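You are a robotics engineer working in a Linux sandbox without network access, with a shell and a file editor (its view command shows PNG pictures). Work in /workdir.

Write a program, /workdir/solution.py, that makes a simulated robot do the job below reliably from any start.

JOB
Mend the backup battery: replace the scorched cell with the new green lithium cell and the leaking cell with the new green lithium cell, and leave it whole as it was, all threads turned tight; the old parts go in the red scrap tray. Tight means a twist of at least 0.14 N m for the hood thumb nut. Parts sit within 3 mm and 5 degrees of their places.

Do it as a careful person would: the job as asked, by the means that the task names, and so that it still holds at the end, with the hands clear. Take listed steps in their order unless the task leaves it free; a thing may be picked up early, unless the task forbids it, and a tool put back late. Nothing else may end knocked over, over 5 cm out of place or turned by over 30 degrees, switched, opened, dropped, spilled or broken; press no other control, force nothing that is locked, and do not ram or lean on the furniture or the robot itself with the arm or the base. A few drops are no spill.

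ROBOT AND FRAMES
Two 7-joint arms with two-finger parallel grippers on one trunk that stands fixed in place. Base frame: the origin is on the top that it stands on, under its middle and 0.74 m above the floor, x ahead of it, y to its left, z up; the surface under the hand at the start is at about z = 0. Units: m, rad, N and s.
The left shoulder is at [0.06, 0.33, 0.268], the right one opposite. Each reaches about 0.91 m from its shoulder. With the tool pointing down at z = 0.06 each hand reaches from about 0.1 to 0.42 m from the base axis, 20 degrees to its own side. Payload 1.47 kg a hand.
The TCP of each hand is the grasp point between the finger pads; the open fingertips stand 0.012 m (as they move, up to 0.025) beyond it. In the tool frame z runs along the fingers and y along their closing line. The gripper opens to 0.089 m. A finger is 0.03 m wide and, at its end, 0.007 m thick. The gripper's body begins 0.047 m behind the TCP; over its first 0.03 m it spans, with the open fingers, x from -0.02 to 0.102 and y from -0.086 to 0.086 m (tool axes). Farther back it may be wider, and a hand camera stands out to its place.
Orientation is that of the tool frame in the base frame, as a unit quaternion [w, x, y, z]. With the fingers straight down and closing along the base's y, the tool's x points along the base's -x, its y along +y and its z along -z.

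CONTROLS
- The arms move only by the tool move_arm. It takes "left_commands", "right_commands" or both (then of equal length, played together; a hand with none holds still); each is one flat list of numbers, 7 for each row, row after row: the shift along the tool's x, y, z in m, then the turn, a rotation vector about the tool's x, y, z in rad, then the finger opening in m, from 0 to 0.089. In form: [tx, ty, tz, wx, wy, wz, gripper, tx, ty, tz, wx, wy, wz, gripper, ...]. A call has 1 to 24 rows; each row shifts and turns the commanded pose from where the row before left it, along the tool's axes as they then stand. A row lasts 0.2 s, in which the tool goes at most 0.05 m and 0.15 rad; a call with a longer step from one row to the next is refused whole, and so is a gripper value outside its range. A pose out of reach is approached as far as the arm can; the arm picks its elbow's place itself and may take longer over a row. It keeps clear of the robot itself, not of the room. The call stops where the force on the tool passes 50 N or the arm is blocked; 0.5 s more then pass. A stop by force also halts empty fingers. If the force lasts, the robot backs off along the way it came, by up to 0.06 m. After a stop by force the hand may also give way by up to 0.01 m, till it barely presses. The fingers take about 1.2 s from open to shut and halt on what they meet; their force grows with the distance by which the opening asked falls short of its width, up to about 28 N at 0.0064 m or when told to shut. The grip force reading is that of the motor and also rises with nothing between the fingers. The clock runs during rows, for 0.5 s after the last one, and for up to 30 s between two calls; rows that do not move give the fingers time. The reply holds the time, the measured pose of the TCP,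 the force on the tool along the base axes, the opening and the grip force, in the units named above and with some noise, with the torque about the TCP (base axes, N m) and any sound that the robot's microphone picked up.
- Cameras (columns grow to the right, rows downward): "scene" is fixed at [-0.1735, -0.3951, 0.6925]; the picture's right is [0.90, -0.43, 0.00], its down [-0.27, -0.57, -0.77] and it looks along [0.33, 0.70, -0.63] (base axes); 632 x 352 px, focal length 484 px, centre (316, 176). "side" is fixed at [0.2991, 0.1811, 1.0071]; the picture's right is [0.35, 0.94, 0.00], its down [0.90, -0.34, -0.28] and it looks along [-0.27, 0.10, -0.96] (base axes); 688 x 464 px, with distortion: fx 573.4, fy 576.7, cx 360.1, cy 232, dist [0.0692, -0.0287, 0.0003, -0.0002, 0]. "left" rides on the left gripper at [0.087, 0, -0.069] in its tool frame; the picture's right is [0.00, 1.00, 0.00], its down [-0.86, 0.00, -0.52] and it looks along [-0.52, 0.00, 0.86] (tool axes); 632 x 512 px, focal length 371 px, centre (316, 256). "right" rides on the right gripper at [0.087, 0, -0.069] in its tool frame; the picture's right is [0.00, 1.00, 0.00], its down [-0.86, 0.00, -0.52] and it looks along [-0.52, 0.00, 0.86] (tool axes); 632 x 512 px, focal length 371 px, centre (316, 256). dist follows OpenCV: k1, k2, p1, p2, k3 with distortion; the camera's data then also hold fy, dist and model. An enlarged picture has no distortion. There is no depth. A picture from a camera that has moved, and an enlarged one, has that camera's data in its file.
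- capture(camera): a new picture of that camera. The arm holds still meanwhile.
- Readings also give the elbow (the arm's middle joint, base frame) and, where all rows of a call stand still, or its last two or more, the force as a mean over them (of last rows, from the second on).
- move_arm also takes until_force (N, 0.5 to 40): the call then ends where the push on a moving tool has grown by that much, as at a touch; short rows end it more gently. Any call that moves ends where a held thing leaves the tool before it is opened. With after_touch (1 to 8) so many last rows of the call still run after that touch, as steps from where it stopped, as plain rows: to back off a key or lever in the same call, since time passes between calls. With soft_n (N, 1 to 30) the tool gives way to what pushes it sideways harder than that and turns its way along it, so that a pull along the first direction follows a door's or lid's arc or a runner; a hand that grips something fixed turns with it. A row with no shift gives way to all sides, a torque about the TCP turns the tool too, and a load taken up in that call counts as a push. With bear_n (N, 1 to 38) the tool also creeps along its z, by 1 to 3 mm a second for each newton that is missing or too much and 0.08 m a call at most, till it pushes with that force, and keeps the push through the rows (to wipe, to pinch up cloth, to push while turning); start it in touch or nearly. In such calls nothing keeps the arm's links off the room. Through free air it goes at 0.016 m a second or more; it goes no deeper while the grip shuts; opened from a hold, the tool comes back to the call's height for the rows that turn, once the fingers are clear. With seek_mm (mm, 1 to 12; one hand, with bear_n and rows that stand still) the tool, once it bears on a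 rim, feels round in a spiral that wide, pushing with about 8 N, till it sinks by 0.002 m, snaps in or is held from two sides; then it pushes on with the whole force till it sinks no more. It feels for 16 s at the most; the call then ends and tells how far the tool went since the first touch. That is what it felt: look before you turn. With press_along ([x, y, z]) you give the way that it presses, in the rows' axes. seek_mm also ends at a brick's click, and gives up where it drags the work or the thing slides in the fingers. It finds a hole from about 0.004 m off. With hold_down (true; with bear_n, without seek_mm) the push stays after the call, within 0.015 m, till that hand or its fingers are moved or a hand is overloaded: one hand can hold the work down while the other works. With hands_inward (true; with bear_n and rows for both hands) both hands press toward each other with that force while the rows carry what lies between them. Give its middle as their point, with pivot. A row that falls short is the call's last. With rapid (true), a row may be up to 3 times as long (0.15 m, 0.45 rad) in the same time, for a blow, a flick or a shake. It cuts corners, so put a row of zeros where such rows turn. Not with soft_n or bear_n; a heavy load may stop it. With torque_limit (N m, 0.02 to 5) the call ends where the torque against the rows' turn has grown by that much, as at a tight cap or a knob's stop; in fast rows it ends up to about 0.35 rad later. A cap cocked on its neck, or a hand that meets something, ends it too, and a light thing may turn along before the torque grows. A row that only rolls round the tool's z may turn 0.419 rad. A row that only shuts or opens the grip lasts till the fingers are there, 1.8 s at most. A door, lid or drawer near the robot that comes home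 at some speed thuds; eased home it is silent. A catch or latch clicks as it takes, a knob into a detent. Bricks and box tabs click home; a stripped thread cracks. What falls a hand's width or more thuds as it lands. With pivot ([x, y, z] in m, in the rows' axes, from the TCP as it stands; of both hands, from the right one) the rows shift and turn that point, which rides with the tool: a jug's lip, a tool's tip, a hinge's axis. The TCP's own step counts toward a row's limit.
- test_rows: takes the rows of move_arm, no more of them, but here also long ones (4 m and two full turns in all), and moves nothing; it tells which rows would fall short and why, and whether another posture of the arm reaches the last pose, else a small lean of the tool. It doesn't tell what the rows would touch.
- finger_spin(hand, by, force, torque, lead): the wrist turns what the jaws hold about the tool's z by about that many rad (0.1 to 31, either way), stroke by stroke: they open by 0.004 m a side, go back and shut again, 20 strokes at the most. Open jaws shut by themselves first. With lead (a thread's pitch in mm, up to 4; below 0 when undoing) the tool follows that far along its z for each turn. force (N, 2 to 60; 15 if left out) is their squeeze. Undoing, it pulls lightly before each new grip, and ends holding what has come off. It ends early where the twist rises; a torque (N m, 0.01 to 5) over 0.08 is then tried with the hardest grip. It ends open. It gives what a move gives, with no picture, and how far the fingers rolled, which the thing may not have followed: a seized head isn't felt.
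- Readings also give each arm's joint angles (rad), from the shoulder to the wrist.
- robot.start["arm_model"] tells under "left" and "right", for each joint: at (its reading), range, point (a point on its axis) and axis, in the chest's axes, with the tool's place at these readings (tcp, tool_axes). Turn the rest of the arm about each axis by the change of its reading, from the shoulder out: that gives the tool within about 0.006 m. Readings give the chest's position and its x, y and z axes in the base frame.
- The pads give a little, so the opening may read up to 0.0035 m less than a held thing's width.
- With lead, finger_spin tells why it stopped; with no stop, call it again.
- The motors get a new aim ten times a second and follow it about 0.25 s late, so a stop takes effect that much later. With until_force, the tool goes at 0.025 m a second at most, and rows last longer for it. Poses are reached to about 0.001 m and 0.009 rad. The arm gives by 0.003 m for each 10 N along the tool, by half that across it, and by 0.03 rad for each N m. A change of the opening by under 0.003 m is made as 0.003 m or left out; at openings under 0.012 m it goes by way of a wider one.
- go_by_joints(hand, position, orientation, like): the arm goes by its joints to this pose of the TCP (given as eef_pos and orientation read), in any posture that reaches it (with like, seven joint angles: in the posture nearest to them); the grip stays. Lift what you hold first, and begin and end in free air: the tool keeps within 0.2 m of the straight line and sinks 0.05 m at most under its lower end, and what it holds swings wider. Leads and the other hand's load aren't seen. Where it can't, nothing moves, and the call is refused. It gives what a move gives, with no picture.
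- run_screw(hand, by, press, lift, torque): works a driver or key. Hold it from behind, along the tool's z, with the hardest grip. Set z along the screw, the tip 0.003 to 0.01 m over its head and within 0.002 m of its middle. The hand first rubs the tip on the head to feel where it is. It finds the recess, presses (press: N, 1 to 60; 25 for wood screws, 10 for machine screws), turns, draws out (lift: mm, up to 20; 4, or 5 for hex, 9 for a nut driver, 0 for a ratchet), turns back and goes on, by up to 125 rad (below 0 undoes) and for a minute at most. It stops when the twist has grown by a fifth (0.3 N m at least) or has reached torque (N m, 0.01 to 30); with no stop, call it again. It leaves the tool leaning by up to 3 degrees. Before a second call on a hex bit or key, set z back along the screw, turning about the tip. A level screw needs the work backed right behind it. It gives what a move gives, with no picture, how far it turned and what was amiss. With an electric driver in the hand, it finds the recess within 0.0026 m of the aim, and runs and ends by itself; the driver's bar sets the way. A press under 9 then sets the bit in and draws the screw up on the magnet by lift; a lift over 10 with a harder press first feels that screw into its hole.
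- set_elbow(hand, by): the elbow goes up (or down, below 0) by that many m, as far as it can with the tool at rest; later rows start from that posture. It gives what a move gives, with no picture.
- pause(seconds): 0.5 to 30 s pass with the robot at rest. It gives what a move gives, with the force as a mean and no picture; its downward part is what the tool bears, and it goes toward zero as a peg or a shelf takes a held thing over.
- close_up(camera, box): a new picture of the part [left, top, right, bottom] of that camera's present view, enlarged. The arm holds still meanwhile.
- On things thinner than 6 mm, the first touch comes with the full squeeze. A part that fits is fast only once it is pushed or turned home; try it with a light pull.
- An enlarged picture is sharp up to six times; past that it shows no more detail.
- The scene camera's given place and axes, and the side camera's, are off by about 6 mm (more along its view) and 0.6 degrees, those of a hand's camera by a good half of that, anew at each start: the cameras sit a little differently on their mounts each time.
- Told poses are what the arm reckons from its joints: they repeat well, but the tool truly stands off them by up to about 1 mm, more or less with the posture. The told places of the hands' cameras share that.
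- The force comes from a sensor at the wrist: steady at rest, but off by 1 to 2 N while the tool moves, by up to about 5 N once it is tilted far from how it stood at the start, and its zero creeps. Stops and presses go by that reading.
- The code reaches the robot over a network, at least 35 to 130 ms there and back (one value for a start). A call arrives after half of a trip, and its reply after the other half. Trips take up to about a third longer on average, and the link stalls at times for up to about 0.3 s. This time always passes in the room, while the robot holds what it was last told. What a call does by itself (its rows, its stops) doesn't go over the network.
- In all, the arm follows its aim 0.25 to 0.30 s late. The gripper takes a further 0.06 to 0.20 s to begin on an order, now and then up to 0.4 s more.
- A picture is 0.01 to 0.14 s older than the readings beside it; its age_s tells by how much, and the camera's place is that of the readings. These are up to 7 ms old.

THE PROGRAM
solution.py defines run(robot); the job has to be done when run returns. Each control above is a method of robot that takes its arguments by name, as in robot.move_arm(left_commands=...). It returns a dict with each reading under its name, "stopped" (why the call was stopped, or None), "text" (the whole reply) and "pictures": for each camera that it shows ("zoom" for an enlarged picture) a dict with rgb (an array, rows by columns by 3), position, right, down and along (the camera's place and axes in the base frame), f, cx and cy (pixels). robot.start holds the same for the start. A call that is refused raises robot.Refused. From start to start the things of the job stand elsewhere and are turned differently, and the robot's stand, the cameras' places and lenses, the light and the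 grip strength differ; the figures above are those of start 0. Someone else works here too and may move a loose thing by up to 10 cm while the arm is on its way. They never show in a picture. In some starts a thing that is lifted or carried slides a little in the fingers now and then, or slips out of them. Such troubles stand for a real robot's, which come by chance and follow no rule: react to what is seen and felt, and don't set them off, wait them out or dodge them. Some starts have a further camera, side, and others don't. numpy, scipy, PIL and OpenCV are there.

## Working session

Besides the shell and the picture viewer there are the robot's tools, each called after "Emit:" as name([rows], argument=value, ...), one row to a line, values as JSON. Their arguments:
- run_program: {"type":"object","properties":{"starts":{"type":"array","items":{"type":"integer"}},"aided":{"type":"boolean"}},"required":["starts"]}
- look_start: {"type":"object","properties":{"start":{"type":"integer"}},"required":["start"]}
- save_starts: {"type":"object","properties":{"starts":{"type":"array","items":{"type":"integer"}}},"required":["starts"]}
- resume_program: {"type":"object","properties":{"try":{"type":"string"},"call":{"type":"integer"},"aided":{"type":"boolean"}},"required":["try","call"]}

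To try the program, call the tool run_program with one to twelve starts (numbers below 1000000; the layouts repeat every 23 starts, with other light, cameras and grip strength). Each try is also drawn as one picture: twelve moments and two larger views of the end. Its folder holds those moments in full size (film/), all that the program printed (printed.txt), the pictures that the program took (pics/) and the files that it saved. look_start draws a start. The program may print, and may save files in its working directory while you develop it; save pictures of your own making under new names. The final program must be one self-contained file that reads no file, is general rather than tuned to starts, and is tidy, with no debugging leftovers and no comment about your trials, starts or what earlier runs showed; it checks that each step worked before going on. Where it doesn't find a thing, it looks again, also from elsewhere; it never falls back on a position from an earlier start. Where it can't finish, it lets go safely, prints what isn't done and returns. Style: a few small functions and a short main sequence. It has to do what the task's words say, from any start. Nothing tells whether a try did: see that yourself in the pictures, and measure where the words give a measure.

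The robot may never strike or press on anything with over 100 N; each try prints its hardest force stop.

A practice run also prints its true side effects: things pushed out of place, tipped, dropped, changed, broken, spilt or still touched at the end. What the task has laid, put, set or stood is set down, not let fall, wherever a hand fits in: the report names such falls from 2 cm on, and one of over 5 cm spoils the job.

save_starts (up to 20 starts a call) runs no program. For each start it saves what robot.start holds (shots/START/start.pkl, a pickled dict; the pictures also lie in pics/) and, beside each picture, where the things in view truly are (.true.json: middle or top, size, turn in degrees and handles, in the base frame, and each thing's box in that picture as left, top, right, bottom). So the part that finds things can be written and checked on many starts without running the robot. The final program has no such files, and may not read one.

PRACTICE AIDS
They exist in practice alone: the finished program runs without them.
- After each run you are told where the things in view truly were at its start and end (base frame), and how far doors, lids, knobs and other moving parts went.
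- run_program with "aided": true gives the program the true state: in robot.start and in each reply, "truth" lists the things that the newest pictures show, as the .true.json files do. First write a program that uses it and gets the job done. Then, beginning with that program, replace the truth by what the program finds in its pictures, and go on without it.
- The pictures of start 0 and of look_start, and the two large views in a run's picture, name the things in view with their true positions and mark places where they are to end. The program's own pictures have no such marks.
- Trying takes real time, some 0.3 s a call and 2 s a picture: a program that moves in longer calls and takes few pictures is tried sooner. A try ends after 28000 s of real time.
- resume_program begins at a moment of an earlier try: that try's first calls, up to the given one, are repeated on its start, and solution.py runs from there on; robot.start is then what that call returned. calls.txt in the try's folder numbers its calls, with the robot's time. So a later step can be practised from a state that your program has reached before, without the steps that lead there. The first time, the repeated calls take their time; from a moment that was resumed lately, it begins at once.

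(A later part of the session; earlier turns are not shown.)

View /tmp/m0.png

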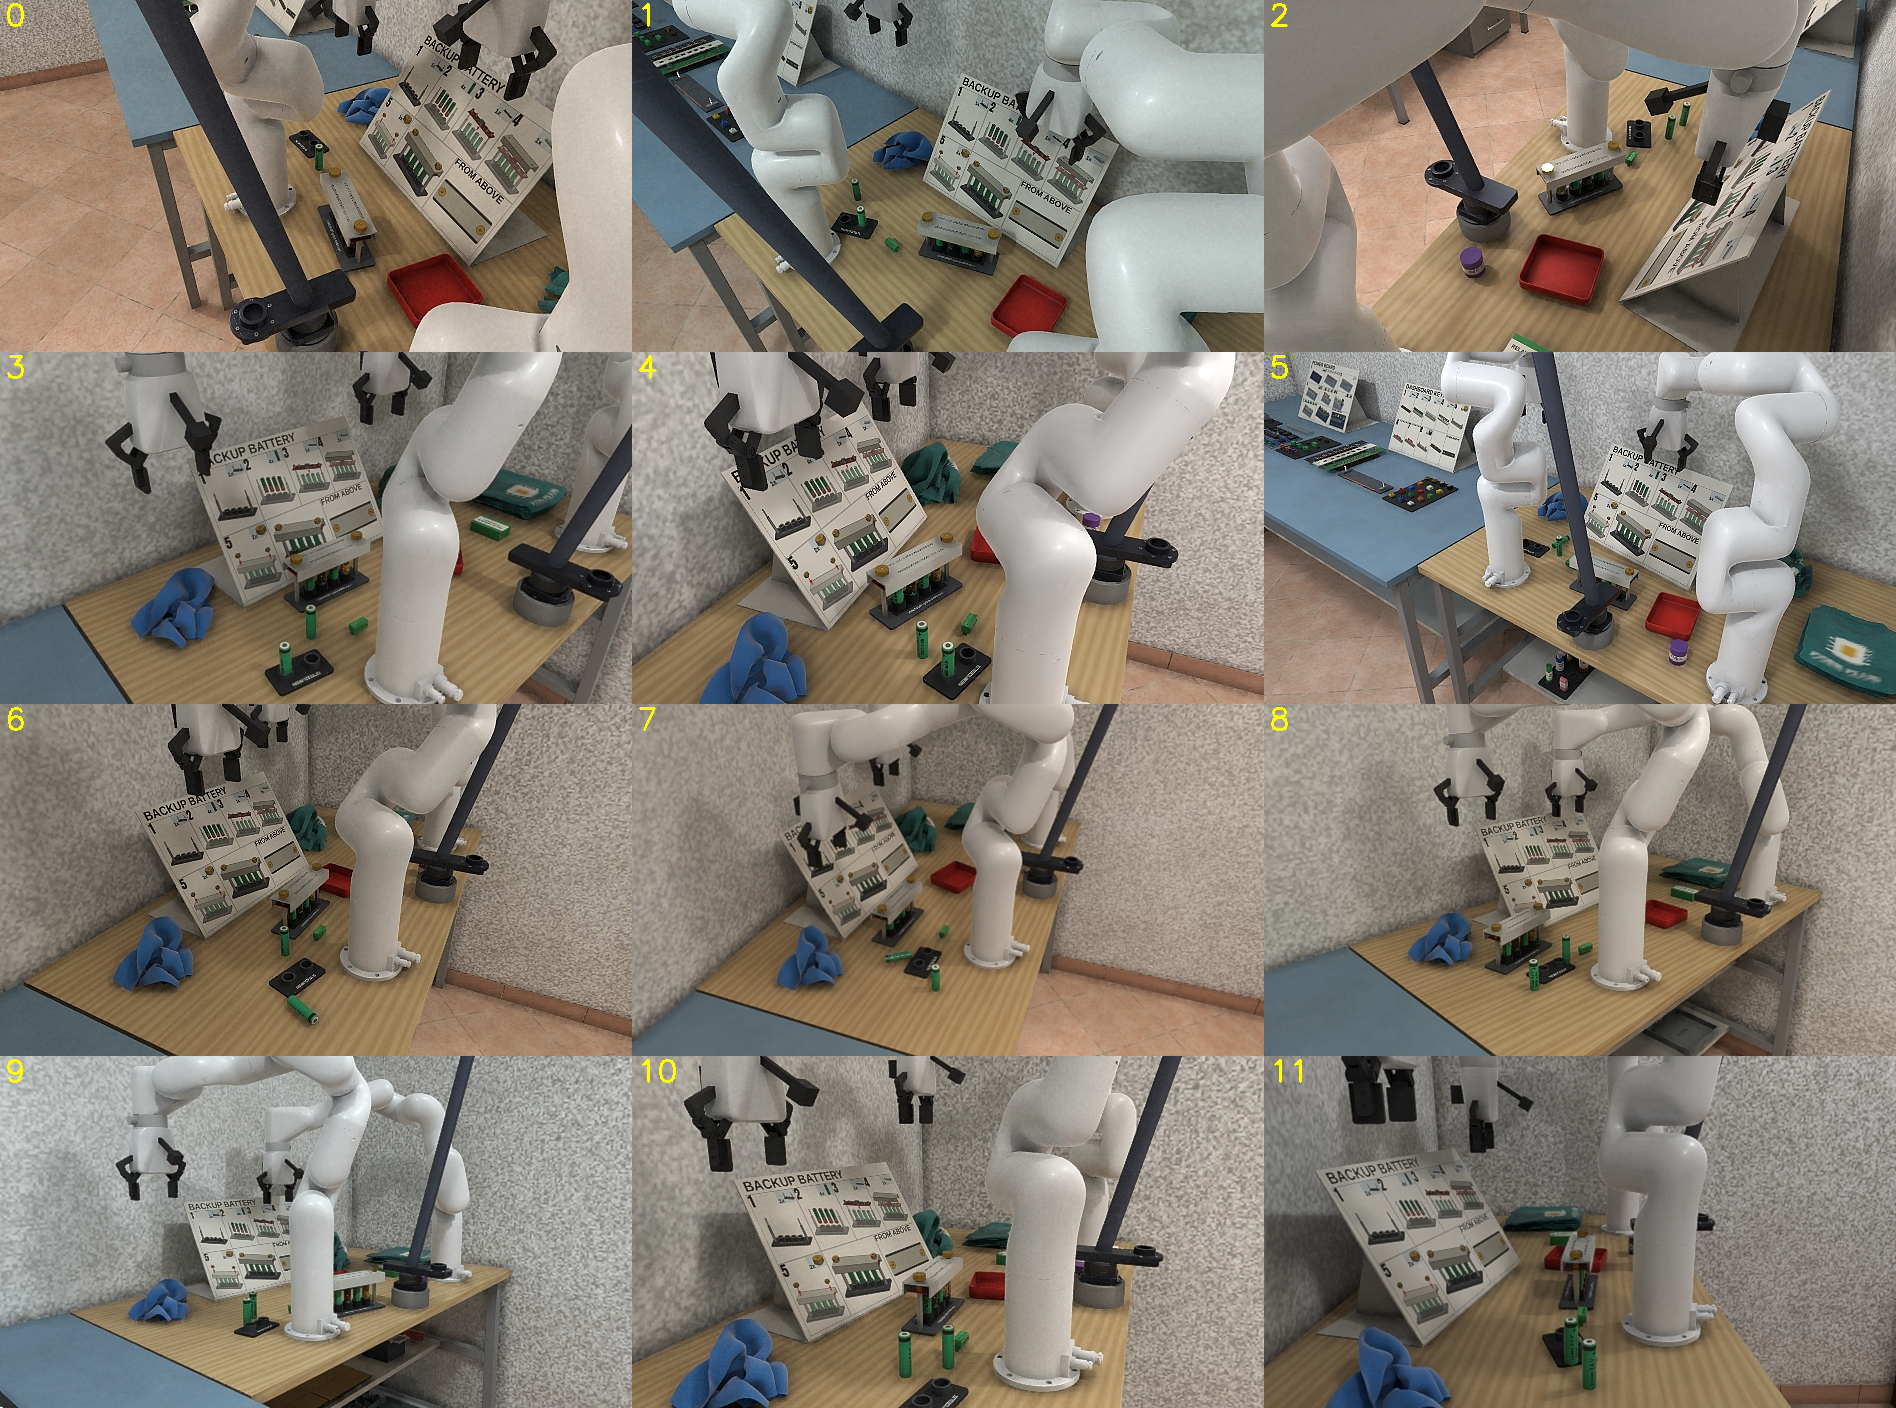

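View /tmp/m1.png

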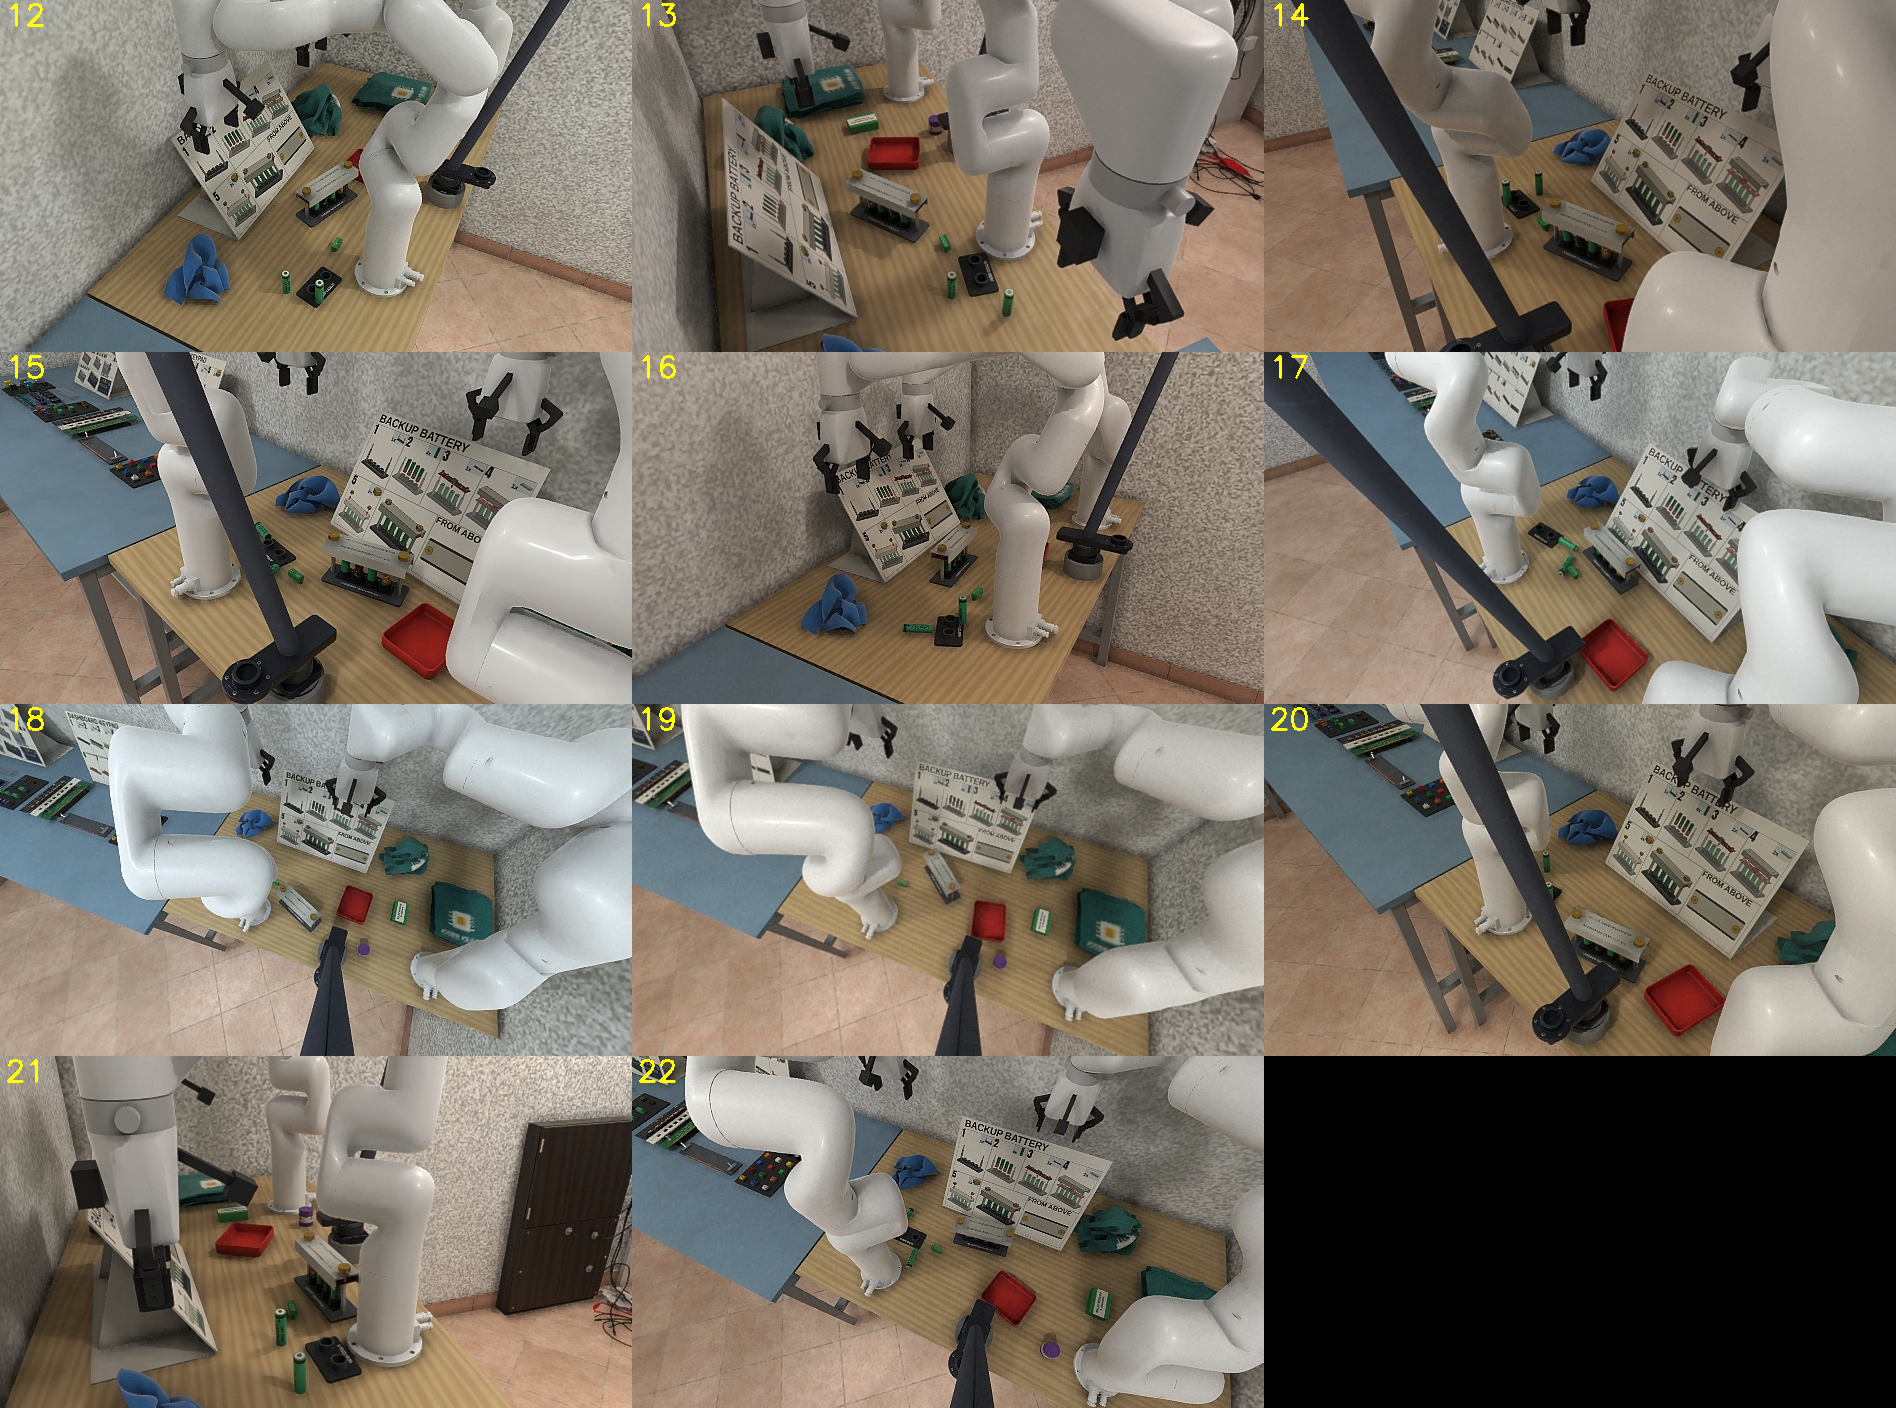

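```bash
mkdir -p /workdir/dev; cd /workdir; cat > dev/ex.py <<'E'
import numpy as np, time, os, sys, pickle
from scipy.spatial.transform import Rotation as Rot
def quatR(q): return Rot.from_quat([q[1],q[2],q[3],q[0]]).as_matrix()
def Rquat(R):
    q=Rot.from_matrix(R).as_quat(); return [float(q[3]),float(q[0]),float(q[1]),float(q[2])]
def down(yaw,tilt=0.0):
    "yaw: direction (deg) in which the camera looks, i.e. of tool -x; tilt: lean of the fingers forward"
    R0=np.array([[-1,0,0],[0,1,0],[0,0,-1.]])
    return Rot.from_euler('z',yaw,degrees=True).as_matrix()@R0@Rot.from_euler('y',-tilt,degrees=True).as_matrix()
class X:
    def __init__(s,robot):
        s.r=robot; s.last=robot.start; s.grip={h:min(0.089,round(robot.start[h+'_gripper_width'],3)) for h in('left','right')}
    def pose(s,h): return np.array(s.last[h+'_eef_pos']),quatR(s.last[h+'_orientation'])
    def rows(s,h,p,R,g,step=0.045,astep=0.14):
        p0,R0=s.pose(h)
        if R is None: R=R0
        w=Rot.from_matrix(R0.T@R).as_rotvec(); d=np.array(p)-p0
        n=max(1,int(np.ceil(max(np.linalg.norm(d)/step,np.linalg.norm(w)/astep))))
        out=[];Rk=R0
        for k in range(n):
            out.append([*(Rk.T@d/n),*(w/n),g]); Rk=Rk@Rot.from_rotvec(w/n).as_matrix()
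        return out
    def show(s,h,tag=''):
        r=s.last
        print(tag,h,'t',r['time_s'],'p',r[h+'_eef_pos'],'q',r[h+'_orientation'],'F',r[h+'_contact_force'],'T',r[h+'_ft_torque'],'w',r[h+'_gripper_width'],r[h+'_finger_force'],'J',r[h+'_joint angles'],'STOP' if r['stopped'] else '',r['stopped'] or '',flush=True)
        known=('time_s','left_','right_','chest')
        for l in r['text'].split('\n'):
            if l and not l.startswith(known): print('     |',l)
    def go(s,h,p,R=None,g=None,step=0.045,**kw):
        if g is not None: s.grip[h]=g
        rows=s.rows(h,p,R,s.grip[h],step)
        for i in range(0,len(rows),24):
            s.last=s.r.move_arm(**{h+'_commands':[float(v) for row in rows[i:i+24] for v in row]},**kw)
            if s.last['stopped']: break
        s.show(h,'go')
        return s.last
    def fingers(s,h,g):
        s.grip[h]=g
        s.last=s.r.move_arm(**{h+'_commands':[0,0,0,0,0,0,g]}); s.show(h,'grip')
    def call(s,name,h,**kw):
        s.last=getattr(s.r,name)(**kw); s.show(h,name); return s.last
E
cat > solution.py <<'E'
import sys,os
print(os.getcwd(), os.listdir('.'), os.path.exists('/workdir/dev/ex.py'))
sys.path.insert(0,'/workdir/dev')
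from ex import *
def run(robot):
    x=X(robot)
    print([t['name'] for t in robot.start['truth']] if isinstance(robot.start['truth'],list) else robot.start['truth'])
    t=time.time()
    r=x.go('left',[0.25,0.55,0.30],down(0))
    print(time.time()-t, r.keys(), r['pictures'].keys())
    print(r['text'])
    x.go('right',[0.27,0.05,0.33],down(0))
    x.go('right',[0.30,0.15,0.25],down(0,20))
    t=time.time()
    r=robot.capture(camera='right'); print(time.time()-t, r['text'])
    r=robot.close_up(camera='right',box=[100,50,630,480]); print(r['text'],{k:(v if k!='rgb' else v.shape) for k,v in r['pictures']['zoom'].items()})
    x.go('right',[0.18,0.1,0.2],down(80))
    robot.capture(camera='right')
    x.go('right',[0.25,0.12,0.2],down(170,15))
    robot.capture(camera='right')
    x.go('right',[0.22,0.16,0.13],down(170,30))
    robot.capture(camera='right')
    robot.capture(camera='scene')
E
```

```text
(no output)
```

Emit:
run_program(starts=[0], aided=true)

```text
start 0: the program ran to its end; ended at 12 s after 12 calls; force stops 0; side effects: none; picture: runs/003_start0/film.png
truly, at the start (base frame, m): backup battery base middle [0.161, 0.168, 0.054], turned -100.0 degrees; green lithium cell middle [0.207, 0.379, 0.033], turned 14.0 degrees; green lithium cell middle [0.131, 0.492, 0.033], turned -34.0 degrees; red contact board middle [0.161, 0.168, 0.083], turned -100.0 degrees; grey battery hood middle [0.161, 0.168, 0.082], turned -100.0 degrees; hood thumb nut middle [0.174, 0.241, 0.1], turned -100.0 degrees; hood thumb nut middle [0.148, 0.095, 0.1], turned -100.0 degrees; red scrap tray top [0.232, -0.02, 0.004], turned 86.0 degrees; new cell holder middle [0.225, 0.473, 0.01], turned -83.0 degrees; blue cloth middle [0.43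, 0.525, 0.022], its own corners [[0.35, 0.565, 0.009], [0.375, 0.535, 0.001], [0.477, 0.426, 0.001], [0.423, 0.607, 0.006]], 21% lying open; battery leaflet middle [0.428, 0.209, 0.133], turned -91.0 degrees; six pole terminal middle [0.188, 0.302, 0.011], turned -92.0 degrees; red scrap tray middle [0.232, -0.02, 0.014], turned -94.0 degrees; teal t-shirt middle [0.479, -0.183, 0.035], its own corners (two of the hem, then the upper outer ends) [[0.56, -0.187, 0.002], [0.484, -0.206, 0.001], [0.463, -0.084, 0.001], [0.54, -0.256, 0.003]], the middle of its top edge [0.387, -0.13, 0.002], 17% lying open; relay box middle [0.228, -0.198, 0.013], turned -90.0 degrees
truly, at the end (base frame, m): backup battery base middle [0.161, 0.168, 0.054], turned -100.0 degrees; green lithium cell middle [0.169, 0.213, 0.043], turned -100.0 degrees; green lithium cell middle [0.207, 0.379, 0.033], turned 14.0 degrees; green lithium cell middle [0.158, 0.154, 0.043], turned -100.0 degrees; green lithium cell middle [0.131, 0.492, 0.033], turned -34.0 degrees; red contact board middle [0.161, 0.168, 0.083], turned -100.0 degrees; grey battery hood middle [0.161, 0.168, 0.082], turned -100.0 degrees; hood thumb nut middle [0.174, 0.241, 0.1], turned -100.0 degrees; hood thumb nut middle [0.148, 0.095, 0.1], turned -100.0 degrees; scorched cell middle [0.163, 0.183, 0.043], turned -100.0 degrees; leaking cell middle [0.153, 0.124, 0.043], turned -100.0 degrees; red scrap tray top [0.232, -0.02, 0.004], turned 86.0 degrees; red scrap tray middle [0.232, -0.02, 0.014], turned -94.0 degrees; battery leaflet middle [0.428, 0.209, 0.133], turned -91.0 degrees; six pole terminal middle [0.188, 0.302, 0.011], turned -92.0 degrees; new cell holder middle [0.225, 0.473, 0.01], turned -83.0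 degrees
e: 0.1
left_joint angles: [-1.0, -0.656, 0.105, 2.405, 0.066, 1.391, 2.217]
left_elbow: [-0.0092, 0.2108, 0.5321]
right_eef_pos: [0.3156, 0.0538, 0.371]
right_orientation: [0.001, -0.002, 1.0, -0.002]
right_contact_force: [0.0, -0.1, 0.0]
right_ft_torque: [0.02, 0.0, 0.0]
right_gripper_width: 0.0889
right_finger_force: 0.1
right_joint angles: [0.901, -0.047, 0.082, 1.684, 0.002, 1.506, -2.164]
right_elbow: [0.0799, -0.2971, 0.5629]
left joints allow a turn about the tool's z of: [6.283, -1.396]
chest position: [0.0001, 0.0001, 0.2682]
chest axes: [[1.0, 0.0, 0.0], [0.0, 1.0, 0.0], [0.0, 0.0, 1.0]]
go right t 3.1 p [0.2696, 0.05, 0.3297] q [0.002, -0.002, 1.0, -0.002] F [-0.1, 0.1, 0.0] T [-0.02, 0.0, 0.0] w 0.0889 0.1 J [0.93, -0.154, 0.127, 1.915, 0.016, 1.381, -2.094]  
     | right joints allow a turn about the tool's z of: [5.236, -0.873]
go right t 4.4 p [0.3005, 0.1509, 0.2505] q [0.169, 0.001, 0.986, 0.0] F [0.0, -0.2, 0.1] T [0.05, 0.0, 0.0] w 0.0889 0.0 J [0.995, 0.126, 0.244, 1.88, -0.407, 1.059, -1.717]  
     | right joints allow a turn about the tool's z of: [4.712, -1.396]
0.4776420593261719 taken
1.19 times; it has an f, cx and cy of its own {'position': array([0.1956, 0.1506, 0.286 ]), 'right': array([1.0e-04, 1.0e+00, 3.1e-03]), 'down': array([ 0.6329, -0.0024,  0.7743]), 'along': array([ 0.7743,  0.0019, -0.6329]), 'f': 442.1, 'cx': 257.7, 'cy': 245.3, 'age_s': 0.038, 'rgb': (512, 632, 3)}
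go right t 8.6 p [0.1801, 0.0998, 0.199] q [0.004, -0.643, 0.766, -0.002] F [0.2, 0.2, -0.2] T [-0.02, 0.03, 0.0] w 0.0889 0.0 J [-0.15, 0.901, 1.784, 2.11, -0.899, 1.393, -2.564]  
     | right joints allow a turn about the tool's z of: [6.109, -0.524]
go right t 10.7 p [0.2091, 0.1086, 0.1993] q [-0.008, 0.854, -0.516, -0.062] F [0.0, 0.3, 0.2] T [-0.03, 0.0, -0.01] w 0.0889 0.2 J [0.216, 1.916, 2.271, 2.03, -1.564, 2.218, -3.061]  
     | right hand out of reach, approached as far as the arm can: row 6 (row 6: joint 7 at its end (1 is at the shoulder); short by 0.006 m and 0.122 rad)
     | right joints allow a turn about the tool's z of: [6.109, 0.0]
go right t 11.7 p [0.2093, 0.1085, 0.199] q [-0.009, 0.854, -0.517, -0.059] F [-0.1, 0.4, 0.0] T [-0.04, 0.0, 0.0] w 0.0889 0.1 J [0.216, 1.913, 2.267, 2.028, -1.564, 2.22, -3.06]  
     | right hand out of reach, approached as far as the arm can: row 1 (row 1: joint 7 at its end (1 is at the shoulder); short by 0.011 m and 0.122 rad)
     | right joints allow a turn about the tool's z of: [6.109, 0.0]
```

```bash
cd /workdir; ls -R runs/003_start0; head -c 2500 runs/003_start0/printed.txt; cat runs/003_start0/calls.txt | cut -c1-200
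```

```text
runs/003_start0:
calls.txt
film
film.png
pics
printed.txt
solution.py

runs/003_start0/film:
00_0s.png
01_0s.png
02_9s.png
03_9s.png
04_9s.png
05_9s.png
06_12s.png
07_12s.png
08_12s.png
09_12s.png
10_12s.png
11_12s.png

runs/003_start0/pics:
000_left.json
000_left.png
000_right.json
000_right.png
000_scene.json
000_scene.png
000_side.json
000_side.png
004_right.json
004_right.png
005_zoom.json
005_zoom.png
008_right.json
008_right.png
010_right.json
010_right.png
012_right.json
012_right.png
013_scene.json
013_scene.png
/workdir/runs/003_start0 ['.link', 'solution.py', 'printed.txt', 'pics'] True
['backup battery base', 'green lithium cell', 'green lithium cell', 'red contact board', 'grey battery hood', 'hood thumb nut', 'hood thumb nut', 'red scrap tray', 'new cell holder', 'blue cloth', 'battery leaflet', 'six pole terminal', 'red scrap tray', 'teal t-shirt', 'relay box']
go left t 2.1 p [0.2503, 0.55, 0.2999] q [0.0, -0.002, 1.0, -0.001] F [0.0, 0.0, 0.0] T [0.0, 0.0, 0.0] w 0.0889 0.1 J [-1.0, -0.656, 0.105, 2.405, 0.066, 1.391, 2.217]  
     | left joints allow a turn about the tool's z of: [6.283, -1.396]
0.5522162914276123 dict_keys(['stopped', 'text', 'time_s', 'left_eef_pos', 'left_orientation', 'left_contact_force', 'left_ft_torque', 'left_gripper_width', 'left_finger_force', 'left_joint angles', 'left_elbow', 'right_eef_pos', 'right_orientation', 'right_contact_force', 'right_ft_torque', 'right_gripper_width', 'right_finger_force', 'right_joint angles', 'right_elbow', "left joints allow a turn about the tool's z of", 'chest position', 'chest axes', 'truth', 'pictures']) dict_keys([])
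time_s: 2.1
left_eef_pos: [0.2503, 0.55, 0.2999]
left_orientation: [0.0, -0.002, 1.0, -0.001]
left_contact_force: [0.0, 0.0, 0.0]
left_ft_torque: [0.0, 0.0, 0.0]
left_gripper_width: 0.0889
left_finger_force: 0.1
left_joint angles: [-1.0, -0.656, 0.105, 2.405, 0.066, 1.391, 2.217]
left_elbow: [-0.0092, 0.2108, 0.5321]
right_eef_pos: [0.3156, 0.0538, 0.371]
right_orientation: [0.001, -0.002, 1.0, -0.002]
right_contact_force: [0.0, -0.1, 0.0]
right_ft_torque: [0.02, 0.0, 0.0]
right_gripper_width: 0.0889
right_finger_force: 0.1
right_joint angles: [0.901, -0.047, 0.082, 1.684, 0.002, 1.506, -2.164]
right_elbow: [0.0799, -0.2971, 0.5629]
left joints allow a turn about the tool's z of: [6.283, -1.396]
chest position: [0.0001, 0.0001, 0.2682]
chest axes: [[1.0, 0.0, 0.0], [0.0, 1.0, 0.0], [0.0, 0.0, 1.0]]
go right t 3.1 p [0.2696, 0.05, 0.3297] q [0.002, -0.002, 1.0, -0.002] F [-0.1, 0.1, 0.0] T [-0.02, 0.0, 0.0] w 0.0889 0.1 J [0.93, -0.154, 0.127, 1.915, 0.016, 1.381, -2.094]  
     | right joints allow a turn about the tool's z of: [5.236, -0.873]
go right t 4.4 p [0.3005, 0.1509, 0.2505] q [0.169, 0.001, 0.986, 0.0] F [0.0, -0.2, 0.1] T [0.05, 0.0, 0.0] w 0.0889 0.0 J [0.995, 0.126, 0.244, 1.88, -0.407, 1.059, -1.717]  
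     | right joints allow a turn about the tool's z of: [4.712, -1.396]
0.4776420593261719 taken
1.19 times; it has an f, cx and cy of its own {'position': array([0.11 2.1 s move_arm
2 3.1 s move_arm
3 4.4 s move_arm
4 4.5 s capture
5 4.6 s close_up
6 8.6 s move_arm
7 8.7 s capture
8 10.7 s move_arm
9 10.8 s capture
10 11.7 s move_arm
11 11.8 s capture
12 11.9 s capture
```

View /workdir/runs/003_start0/film.png

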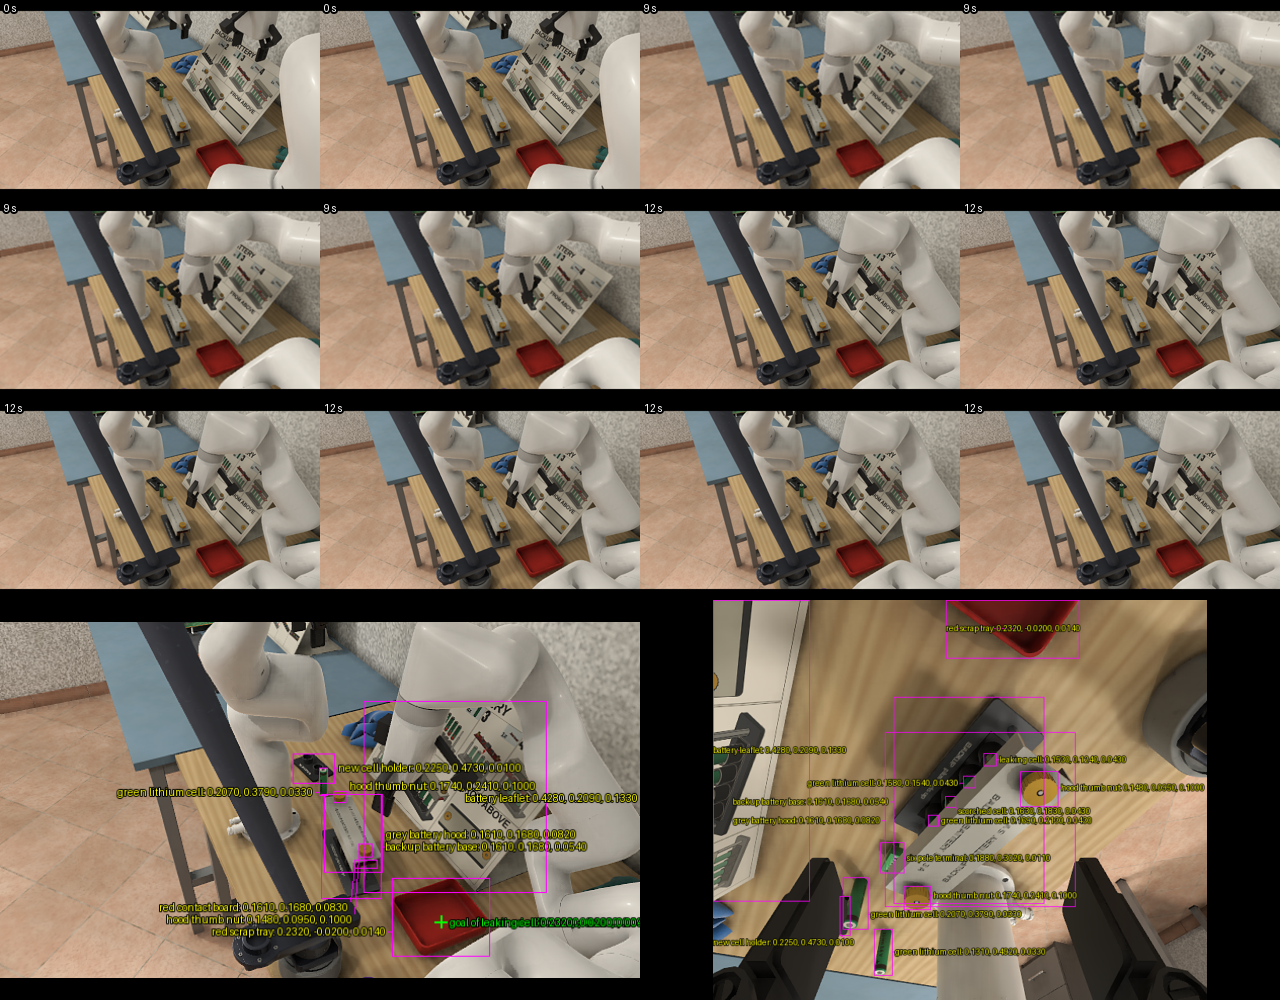

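```bash
cd /workdir; cat > dev/mont.py <<'E'
import sys,cv2,numpy as np
out=sys.argv[1]; cols=int(sys.argv[2]); sc=float(sys.argv[3]); fs=sys.argv[4:]
ims=[]
for f in fs:
    im=cv2.imread(f); 
    im=cv2.resize(im,None,fx=sc,fy=sc,interpolation=cv2.INTER_AREA if sc<1 else cv2.INTER_CUBIC)
    cv2.putText(im,f.split('/')[-1][:-4],(4,16),0,0.55,(0,255,255),2); ims.append(im)
H=max(i.shape[0] for i in ims);W=max(i.shape[1] for i in ims)
ims=[cv2.copyMakeBorder(i,0,H-i.shape[0],0,W-i.shape[1],0) for i in ims]
while len(ims)%cols: ims.append(ims[0]*0)
cv2.imwrite(out,np.vstack([np.hstack(ims[i:i+cols]) for i in range(0,len(ims),cols)]))
E
python3 dev/mont.py /tmp/a.png 2 1.2 runs/003_start0/pics/{004_right,005_zoom,008_right,010_right}.png
```

```text
(no output)
```

View /tmp/a.png

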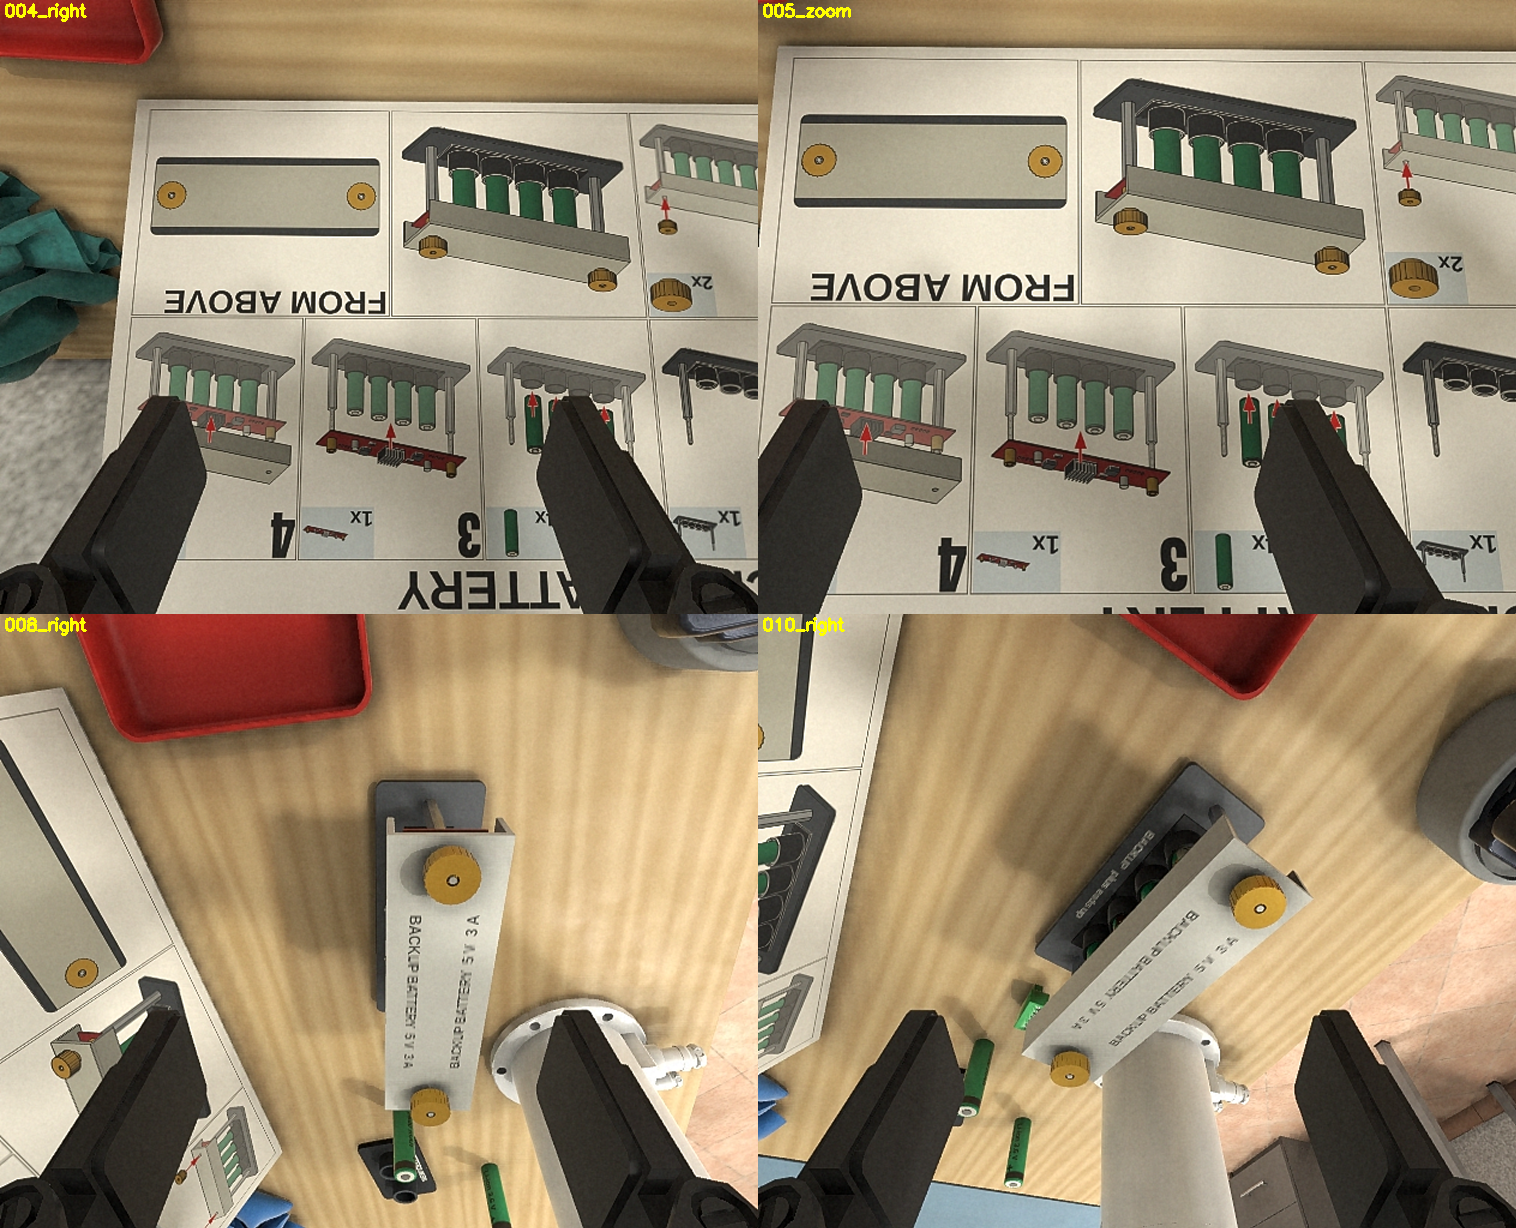

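```bash
cd /workdir; cat >> dev/ex.py <<'E'

def rotm(a,q):
    K=np.array([[0,-a[2],a[1]],[a[2],0,-a[0]],[-a[1],a[0],0]]); return np.eye(3)+np.sin(q)*K+(1-np.cos(q))*K@K
class Kin:
    def __init__(s,start,h):
        m=start['arm_model'][h]; s.c=np.array(start['chest position'])
        s.at=np.array(m['at']); s.rng=np.array(m['range']); s.pt=np.array(m['point'])+s.c; s.ax=np.array(m['axis']); s.ax/=np.linalg.norm(s.ax,axis=1)[:,None]
        s.tcp=np.array(m['tcp'])+s.c; s.R=Rot.from_matrix(np.array(m['tool_axes']).T).as_matrix()
    def fk(s,q):
        R=np.eye(3);t=np.zeros(3);P=[];A=[]
        for i in range(7):
            P.append(R@s.pt[i]+t);A.append(R@s.ax[i])
            Ri=rotm(s.ax[i],q[i]-s.at[i]); t=t+R@(s.pt[i]-Ri@s.pt[i]); R=R@Ri
        return R@s.tcp+t,R@s.R,np.array(P),np.array(A)
    def ik(s,p,R,q,it=60):
        q=np.array(q,float)
        for _ in range(it):
            pp,RR,P,A=s.fk(q)
            e=np.r_[p-pp,0.3*Rot.from_matrix(R@RR.T).as_rotvec()]
            if np.abs(e).max()<1e-5: return q
            J=np.vstack([np.cross(A,pp-P).T,0.3*A.T])
            d=J.T@np.linalg.solve(J@J.T+1e-4*np.eye(6),e)
            q=np.clip(q+d*min(1,0.4/np.abs(d).max()),s.rng[:,0],s.rng[:,1])
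        return None
E
python3 - <<'E'
import sys; sys.path.insert(0,'dev')
from ex import *
np.set_printoptions(precision=4,suppress=True)
for st in (0,13):
  s=pickle.load(open(f'shots/{st}/start.pkl','rb'))
  for h in('left','right'):
    k=Kin(s,h)
    p,R,P,A=k.fk([0,0,0,np.pi,0,np.pi/2,0]); print(h,p,R,P,A,sep='\n')
E
cat > solution.py <<'E'
import sys,os
sys.path.insert(0,'/workdir/dev')
from ex import *
def run(robot):
    x=X(robot)
    def test(h,p,R):
        p0,R0=x.pose(h)
        row=[*(R0.T@(np.array(p)-p0)),*Rot.from_matrix(R0.T@R).as_rotvec(),0.04]
        t=time.time()
        r=robot.test_rows(**{h+'_commands':[float(v) for v in row]})
        return r,time.time()-t
    r,t=test('left',[0.3,0.4,0.1],down(0)); print(r,t)
    for rad in (0.10,0.12,0.15,0.18,0.21):
      for z in (0.012,0.055,0.1):
        for yaw in (0,45,90,135,180,-135,-90,-45):
            r,t=test('left',[0.06+rad,0.33,z],down(yaw))
            print(rad,z,yaw,round(t,1),r['text'].replace('\n',' / '))
E
```

```text
left
[-0.0567  0.3302  0.1427]
[[-0.0001 -0.0002 -1.    ]
 [ 0.0001 -1.      0.0002]
 [-1.     -0.0001  0.0001]]
[[0.0601 0.3301 0.2682]
 [0.0601 0.3301 0.2682]
 [0.0601 0.3301 0.5613]
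 [0.1126 0.3301 0.5612]
 [0.1901 0.3301 0.2187]
 [0.1901 0.3301 0.2187]
 [0.0931 0.3301 0.1427]]
[[ 0.      0.     -1.    ]
 [-0.0001  1.      0.    ]
 [ 0.     -0.     -1.    ]
 [ 0.0001  1.     -0.0001]
 [ 0.      0.      1.    ]
 [ 0.0001  1.     -0.    ]
 [ 1.     -0.0002 -0.0001]]
right
[-0.0568 -0.33    0.1427]
[[ 0.0001 -0.0001 -1.    ]
 [ 0.     -1.      0.0001]
 [-1.     -0.     -0.0001]]
[[ 0.0601 -0.3299  0.2682]
 [ 0.0601 -0.3299  0.2682]
 [ 0.0601 -0.3299  0.5612]
 [ 0.1126 -0.3299  0.5612]
 [ 0.19   -0.3299  0.2187]
 [ 0.19   -0.3299  0.2187]
 [ 0.093  -0.33    0.1427]]
[[ 0.      0.      1.    ]
 [ 0.0001  1.      0.    ]
 [ 0.      0.      1.    ]
 [ 0.      1.      0.    ]
 [-0.     -0.     -1.    ]
 [ 0.0001  1.     -0.0001]
 [-1.      0.0001 -0.0001]]
left
[-0.0568  0.3299  0.1428]
[[ 0.0002 -0.0001 -1.    ]
 [ 0.0001 -1.      0.0001]
 [-1.     -0.0001 -0.0002]]
[[0.0599 0.3299 0.2682]
 [0.0599 0.3299 0.2682]
 [0.0598 0.3299 0.5612]
 [0.1124 0.3299 0.5612]
 [0.19   0.3299 0.2188]
 [0.19   0.3299 0.2188]
 [0.093  0.3299 0.1428]]
[[ 0.      0.     -1.    ]
 [-0.0001  1.      0.    ]
 [ 0.0001 -0.     -1.    ]
 [-0.      1.     -0.    ]
 [-0.0001  0.0001  1.    ]
 [ 0.0001  1.     -0.    ]
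 [ 1.     -0.      0.0002]]
right
[-0.0568 -0.3302  0.1427]
[[ 0.      0.0002 -1.    ]
 [-0.0001 -1.     -0.0002]
 [-1.      0.0001 -0.    ]]
[[ 0.0599 -0.3301  0.2682]
 [ 0.0599 -0.3301  0.2682]
 [ 0.0599 -0.3301  0.5612]
 [ 0.1124 -0.3301  0.5612]
 [ 0.1899 -0.3301  0.2187]
 [ 0.1899 -0.3301  0.2187]
 [ 0.093  -0.3302  0.1427]]
[[ 0.      0.      1.    ]
 [-0.0001  1.      0.    ]
 [ 0.     -0.      1.    ]
 [-0.0001  1.     -0.    ]
 [ 0.     -0.0001 -1.    ]
 [-0.0002  1.     -0.0001]
 [-1.     -0.0002 -0.    ]]
```

Emit:
run_program(starts=[0])

```text
start 0: the program ran to its end; ended at 11 s after 121 calls; force stops 0; side effects: none; picture: runs/004_start0/film.png
truly, at the start (base frame, m): backup battery base middle [0.161, 0.168, 0.054], turned -100.0 degrees; green lithium cell middle [0.207, 0.379, 0.033], turned 14.0 degrees; green lithium cell middle [0.131, 0.492, 0.033], turned -34.0 degrees; red contact board middle [0.161, 0.168, 0.083], turned -100.0 degrees; grey battery hood middle [0.161, 0.168, 0.082], turned -100.0 degrees; hood thumb nut middle [0.174, 0.241, 0.1], turned -100.0 degrees; hood thumb nut middle [0.148, 0.095, 0.1], turned -100.0 degrees; red scrap tray top [0.232, -0.02, 0.004], turned 86.0 degrees; new cell holder middle [0.225, 0.473, 0.01], turned -83.0 degrees; blue cloth middle [0.43, 0.525, 0.022], its own corners [[0.35, 0.565, 0.009], [0.375, 0.535, 0.001], [0.477, 0.426, 0.001], [0.423, 0.607, 0.006]], 21% lying open; battery leaflet middle [0.428, 0.209, 0.133], turned -91.0 degrees; six pole terminal middle [0.188, 0.302, 0.011], turned -92.0 degrees; red scrap tray middle [0.232, -0.02, 0.014], turned -94.0 degrees; teal t-shirt middle [0.479, -0.183, 0.035], its own corners (two of the hem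, then the upper outer ends) [[0.56, -0.187, 0.002], [0.484, -0.206, 0.001], [0.463, -0.084, 0.001], [0.54, -0.256, 0.003]], the middle of its top edge [0.387, -0.13, 0.002], 17% lying open; relay box middle [0.228, -0.198, 0.013], turned -90.0 degrees
truly, at the end (base frame, m): backup battery base middle [0.161, 0.168, 0.054], turned -100.0 degrees; green lithium cell middle [0.207, 0.379, 0.033], turned 14.0 degrees; green lithium cell middle [0.131, 0.492, 0.033], turned -34.0 degrees; red contact board middle [0.161, 0.168, 0.083], turned -100.0 degrees; grey battery hood middle [0.161, 0.168, 0.082], turned -100.0 degrees; hood thumb nut middle [0.174, 0.241, 0.1], turned -100.0 degrees; hood thumb nut middle [0.148, 0.095, 0.1], turned -100.0 degrees; red scrap tray top [0.232, -0.02, 0.004], turned 86.0 degrees; new cell holder middle [0.225, 0.473, 0.01], turned -83.0 degrees; blue cloth middle [0.43, 0.525, 0.022], its own corners [[0.35, 0.565, 0.009], [0.375, 0.535, 0.001], [0.477, 0.426, 0.001], [0.423, 0.607, 0.006]], 21% lying open; battery leaflet middle [0.428, 0.209, 0.133], turned -91.0 degrees; six pole terminal middle [0.188, 0.302, 0.011], turned -92.0 degrees; red scrap tray middle [0.232, -0.02, 0.014], turned -94.0 degrees; teal t-shirt middle [0.479, -0.183, 0.035], its own corners (two of the hem, then the upper outer ends) [[0.56, -0.187, 0.002], [0.484, -0.206, 0.001], [0.463, -0.084, 0.001], [0.54, -0.256, 0.003]], the middle of its top edge [0.387, -0.13, 0.002], 17% lying open; relay box middle [0.228, -0.198, 0.013], turned -90.0 degrees
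 and 0.227 rad; another posture of the arm reaches the last pose)
0.21 0.012 90 0.2 left hand would fall short: row 1 (row 1: the arm would meet the robot's body; short by 0.11 m and 0.611 rad; another posture of the arm reaches the last pose)
0.21 0.012 135 0.2 left hand would fall short: row 1 (row 1: joint 2, 7 at its end (1 is at the shoulder); short by 0.131 m and 1.082 rad; another posture of the arm reaches the last pose)
0.21 0.012 180 0.2 left hand would fall short: row 1 (row 1: the arm would meet the other arm; short by 0.185 m and 2.059 rad; another posture of the arm reaches the last pose)
0.21 0.012 -135 0.1 every row is in reach
0.21 0.012 -90 0.1 every row is in reach
0.21 0.012 -45 0.1 every row is in reach
0.21 0.055 0 0.1 every row is in reach
0.21 0.055 45 0.1 left hand would fall short: row 1 (row 1: the arm would meet the robot's body; short by 0.057 m and 0.175 rad; another posture of the arm reaches the last pose)
0.21 0.055 90 0.3 left hand would fall short: row 1 (row 1: the arm would meet the robot's body; short by 0.074 m and 0.471 rad; another posture of the arm reaches the last pose)
0.21 0.055 135 0.2 left hand would fall short: row 1 (row 1: joint 2, 7 at its end (1 is at the shoulder); short by 0.109 m and 1.047 rad; another posture of the arm reaches the last pose)
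0.21 0.055 180 0.2 left hand would fall short: row 1 (row 1: the arm would meet the other arm; short by 0.162 m and 2.077 rad; another posture of the arm reaches the last pose)
0.21 0.055 -135 0.1 every row is in reach
0.21 0.055 -90 0.1 every row is in reach
0.21 0.055 -45 0.2 every row is in reach
0.21 0.1 0 0.1 every row is in reach
0.21 0.1 45 0.1 left hand would fall short: row 1 (row 1: the arm would meet the robot's body; short by 0.027 m and 0.105 rad; another posture of the arm reaches the last pose)
0.21 0.1 90 0.2 left hand would fall short: row 1 (row 1: joint 2, 7 at its end (1 is at the shoulder); short by 0.05 m and 0.384 rad; another posture of the arm reaches the last pose)
0.21 0.1 135 0.2 left hand would fall short: row 1 (row 1: joint 2, 7 at its end (1 is at the shoulder); short by 0.088 m and 1.012 rad; another posture of the arm reaches the last pose)
0.21 0.1 180 0.3 left hand would fall short: row 1 (row 1: the arm would meet the other arm; short by 0.137 m and 2.094 rad; another posture of the arm reaches the last pose)
0.21 0.1 -135 0.1 every row is in reach
0.21 0.1 -90 0.1 every row is in reach
0.21 0.1 -45 0.1 every row is in reach
```

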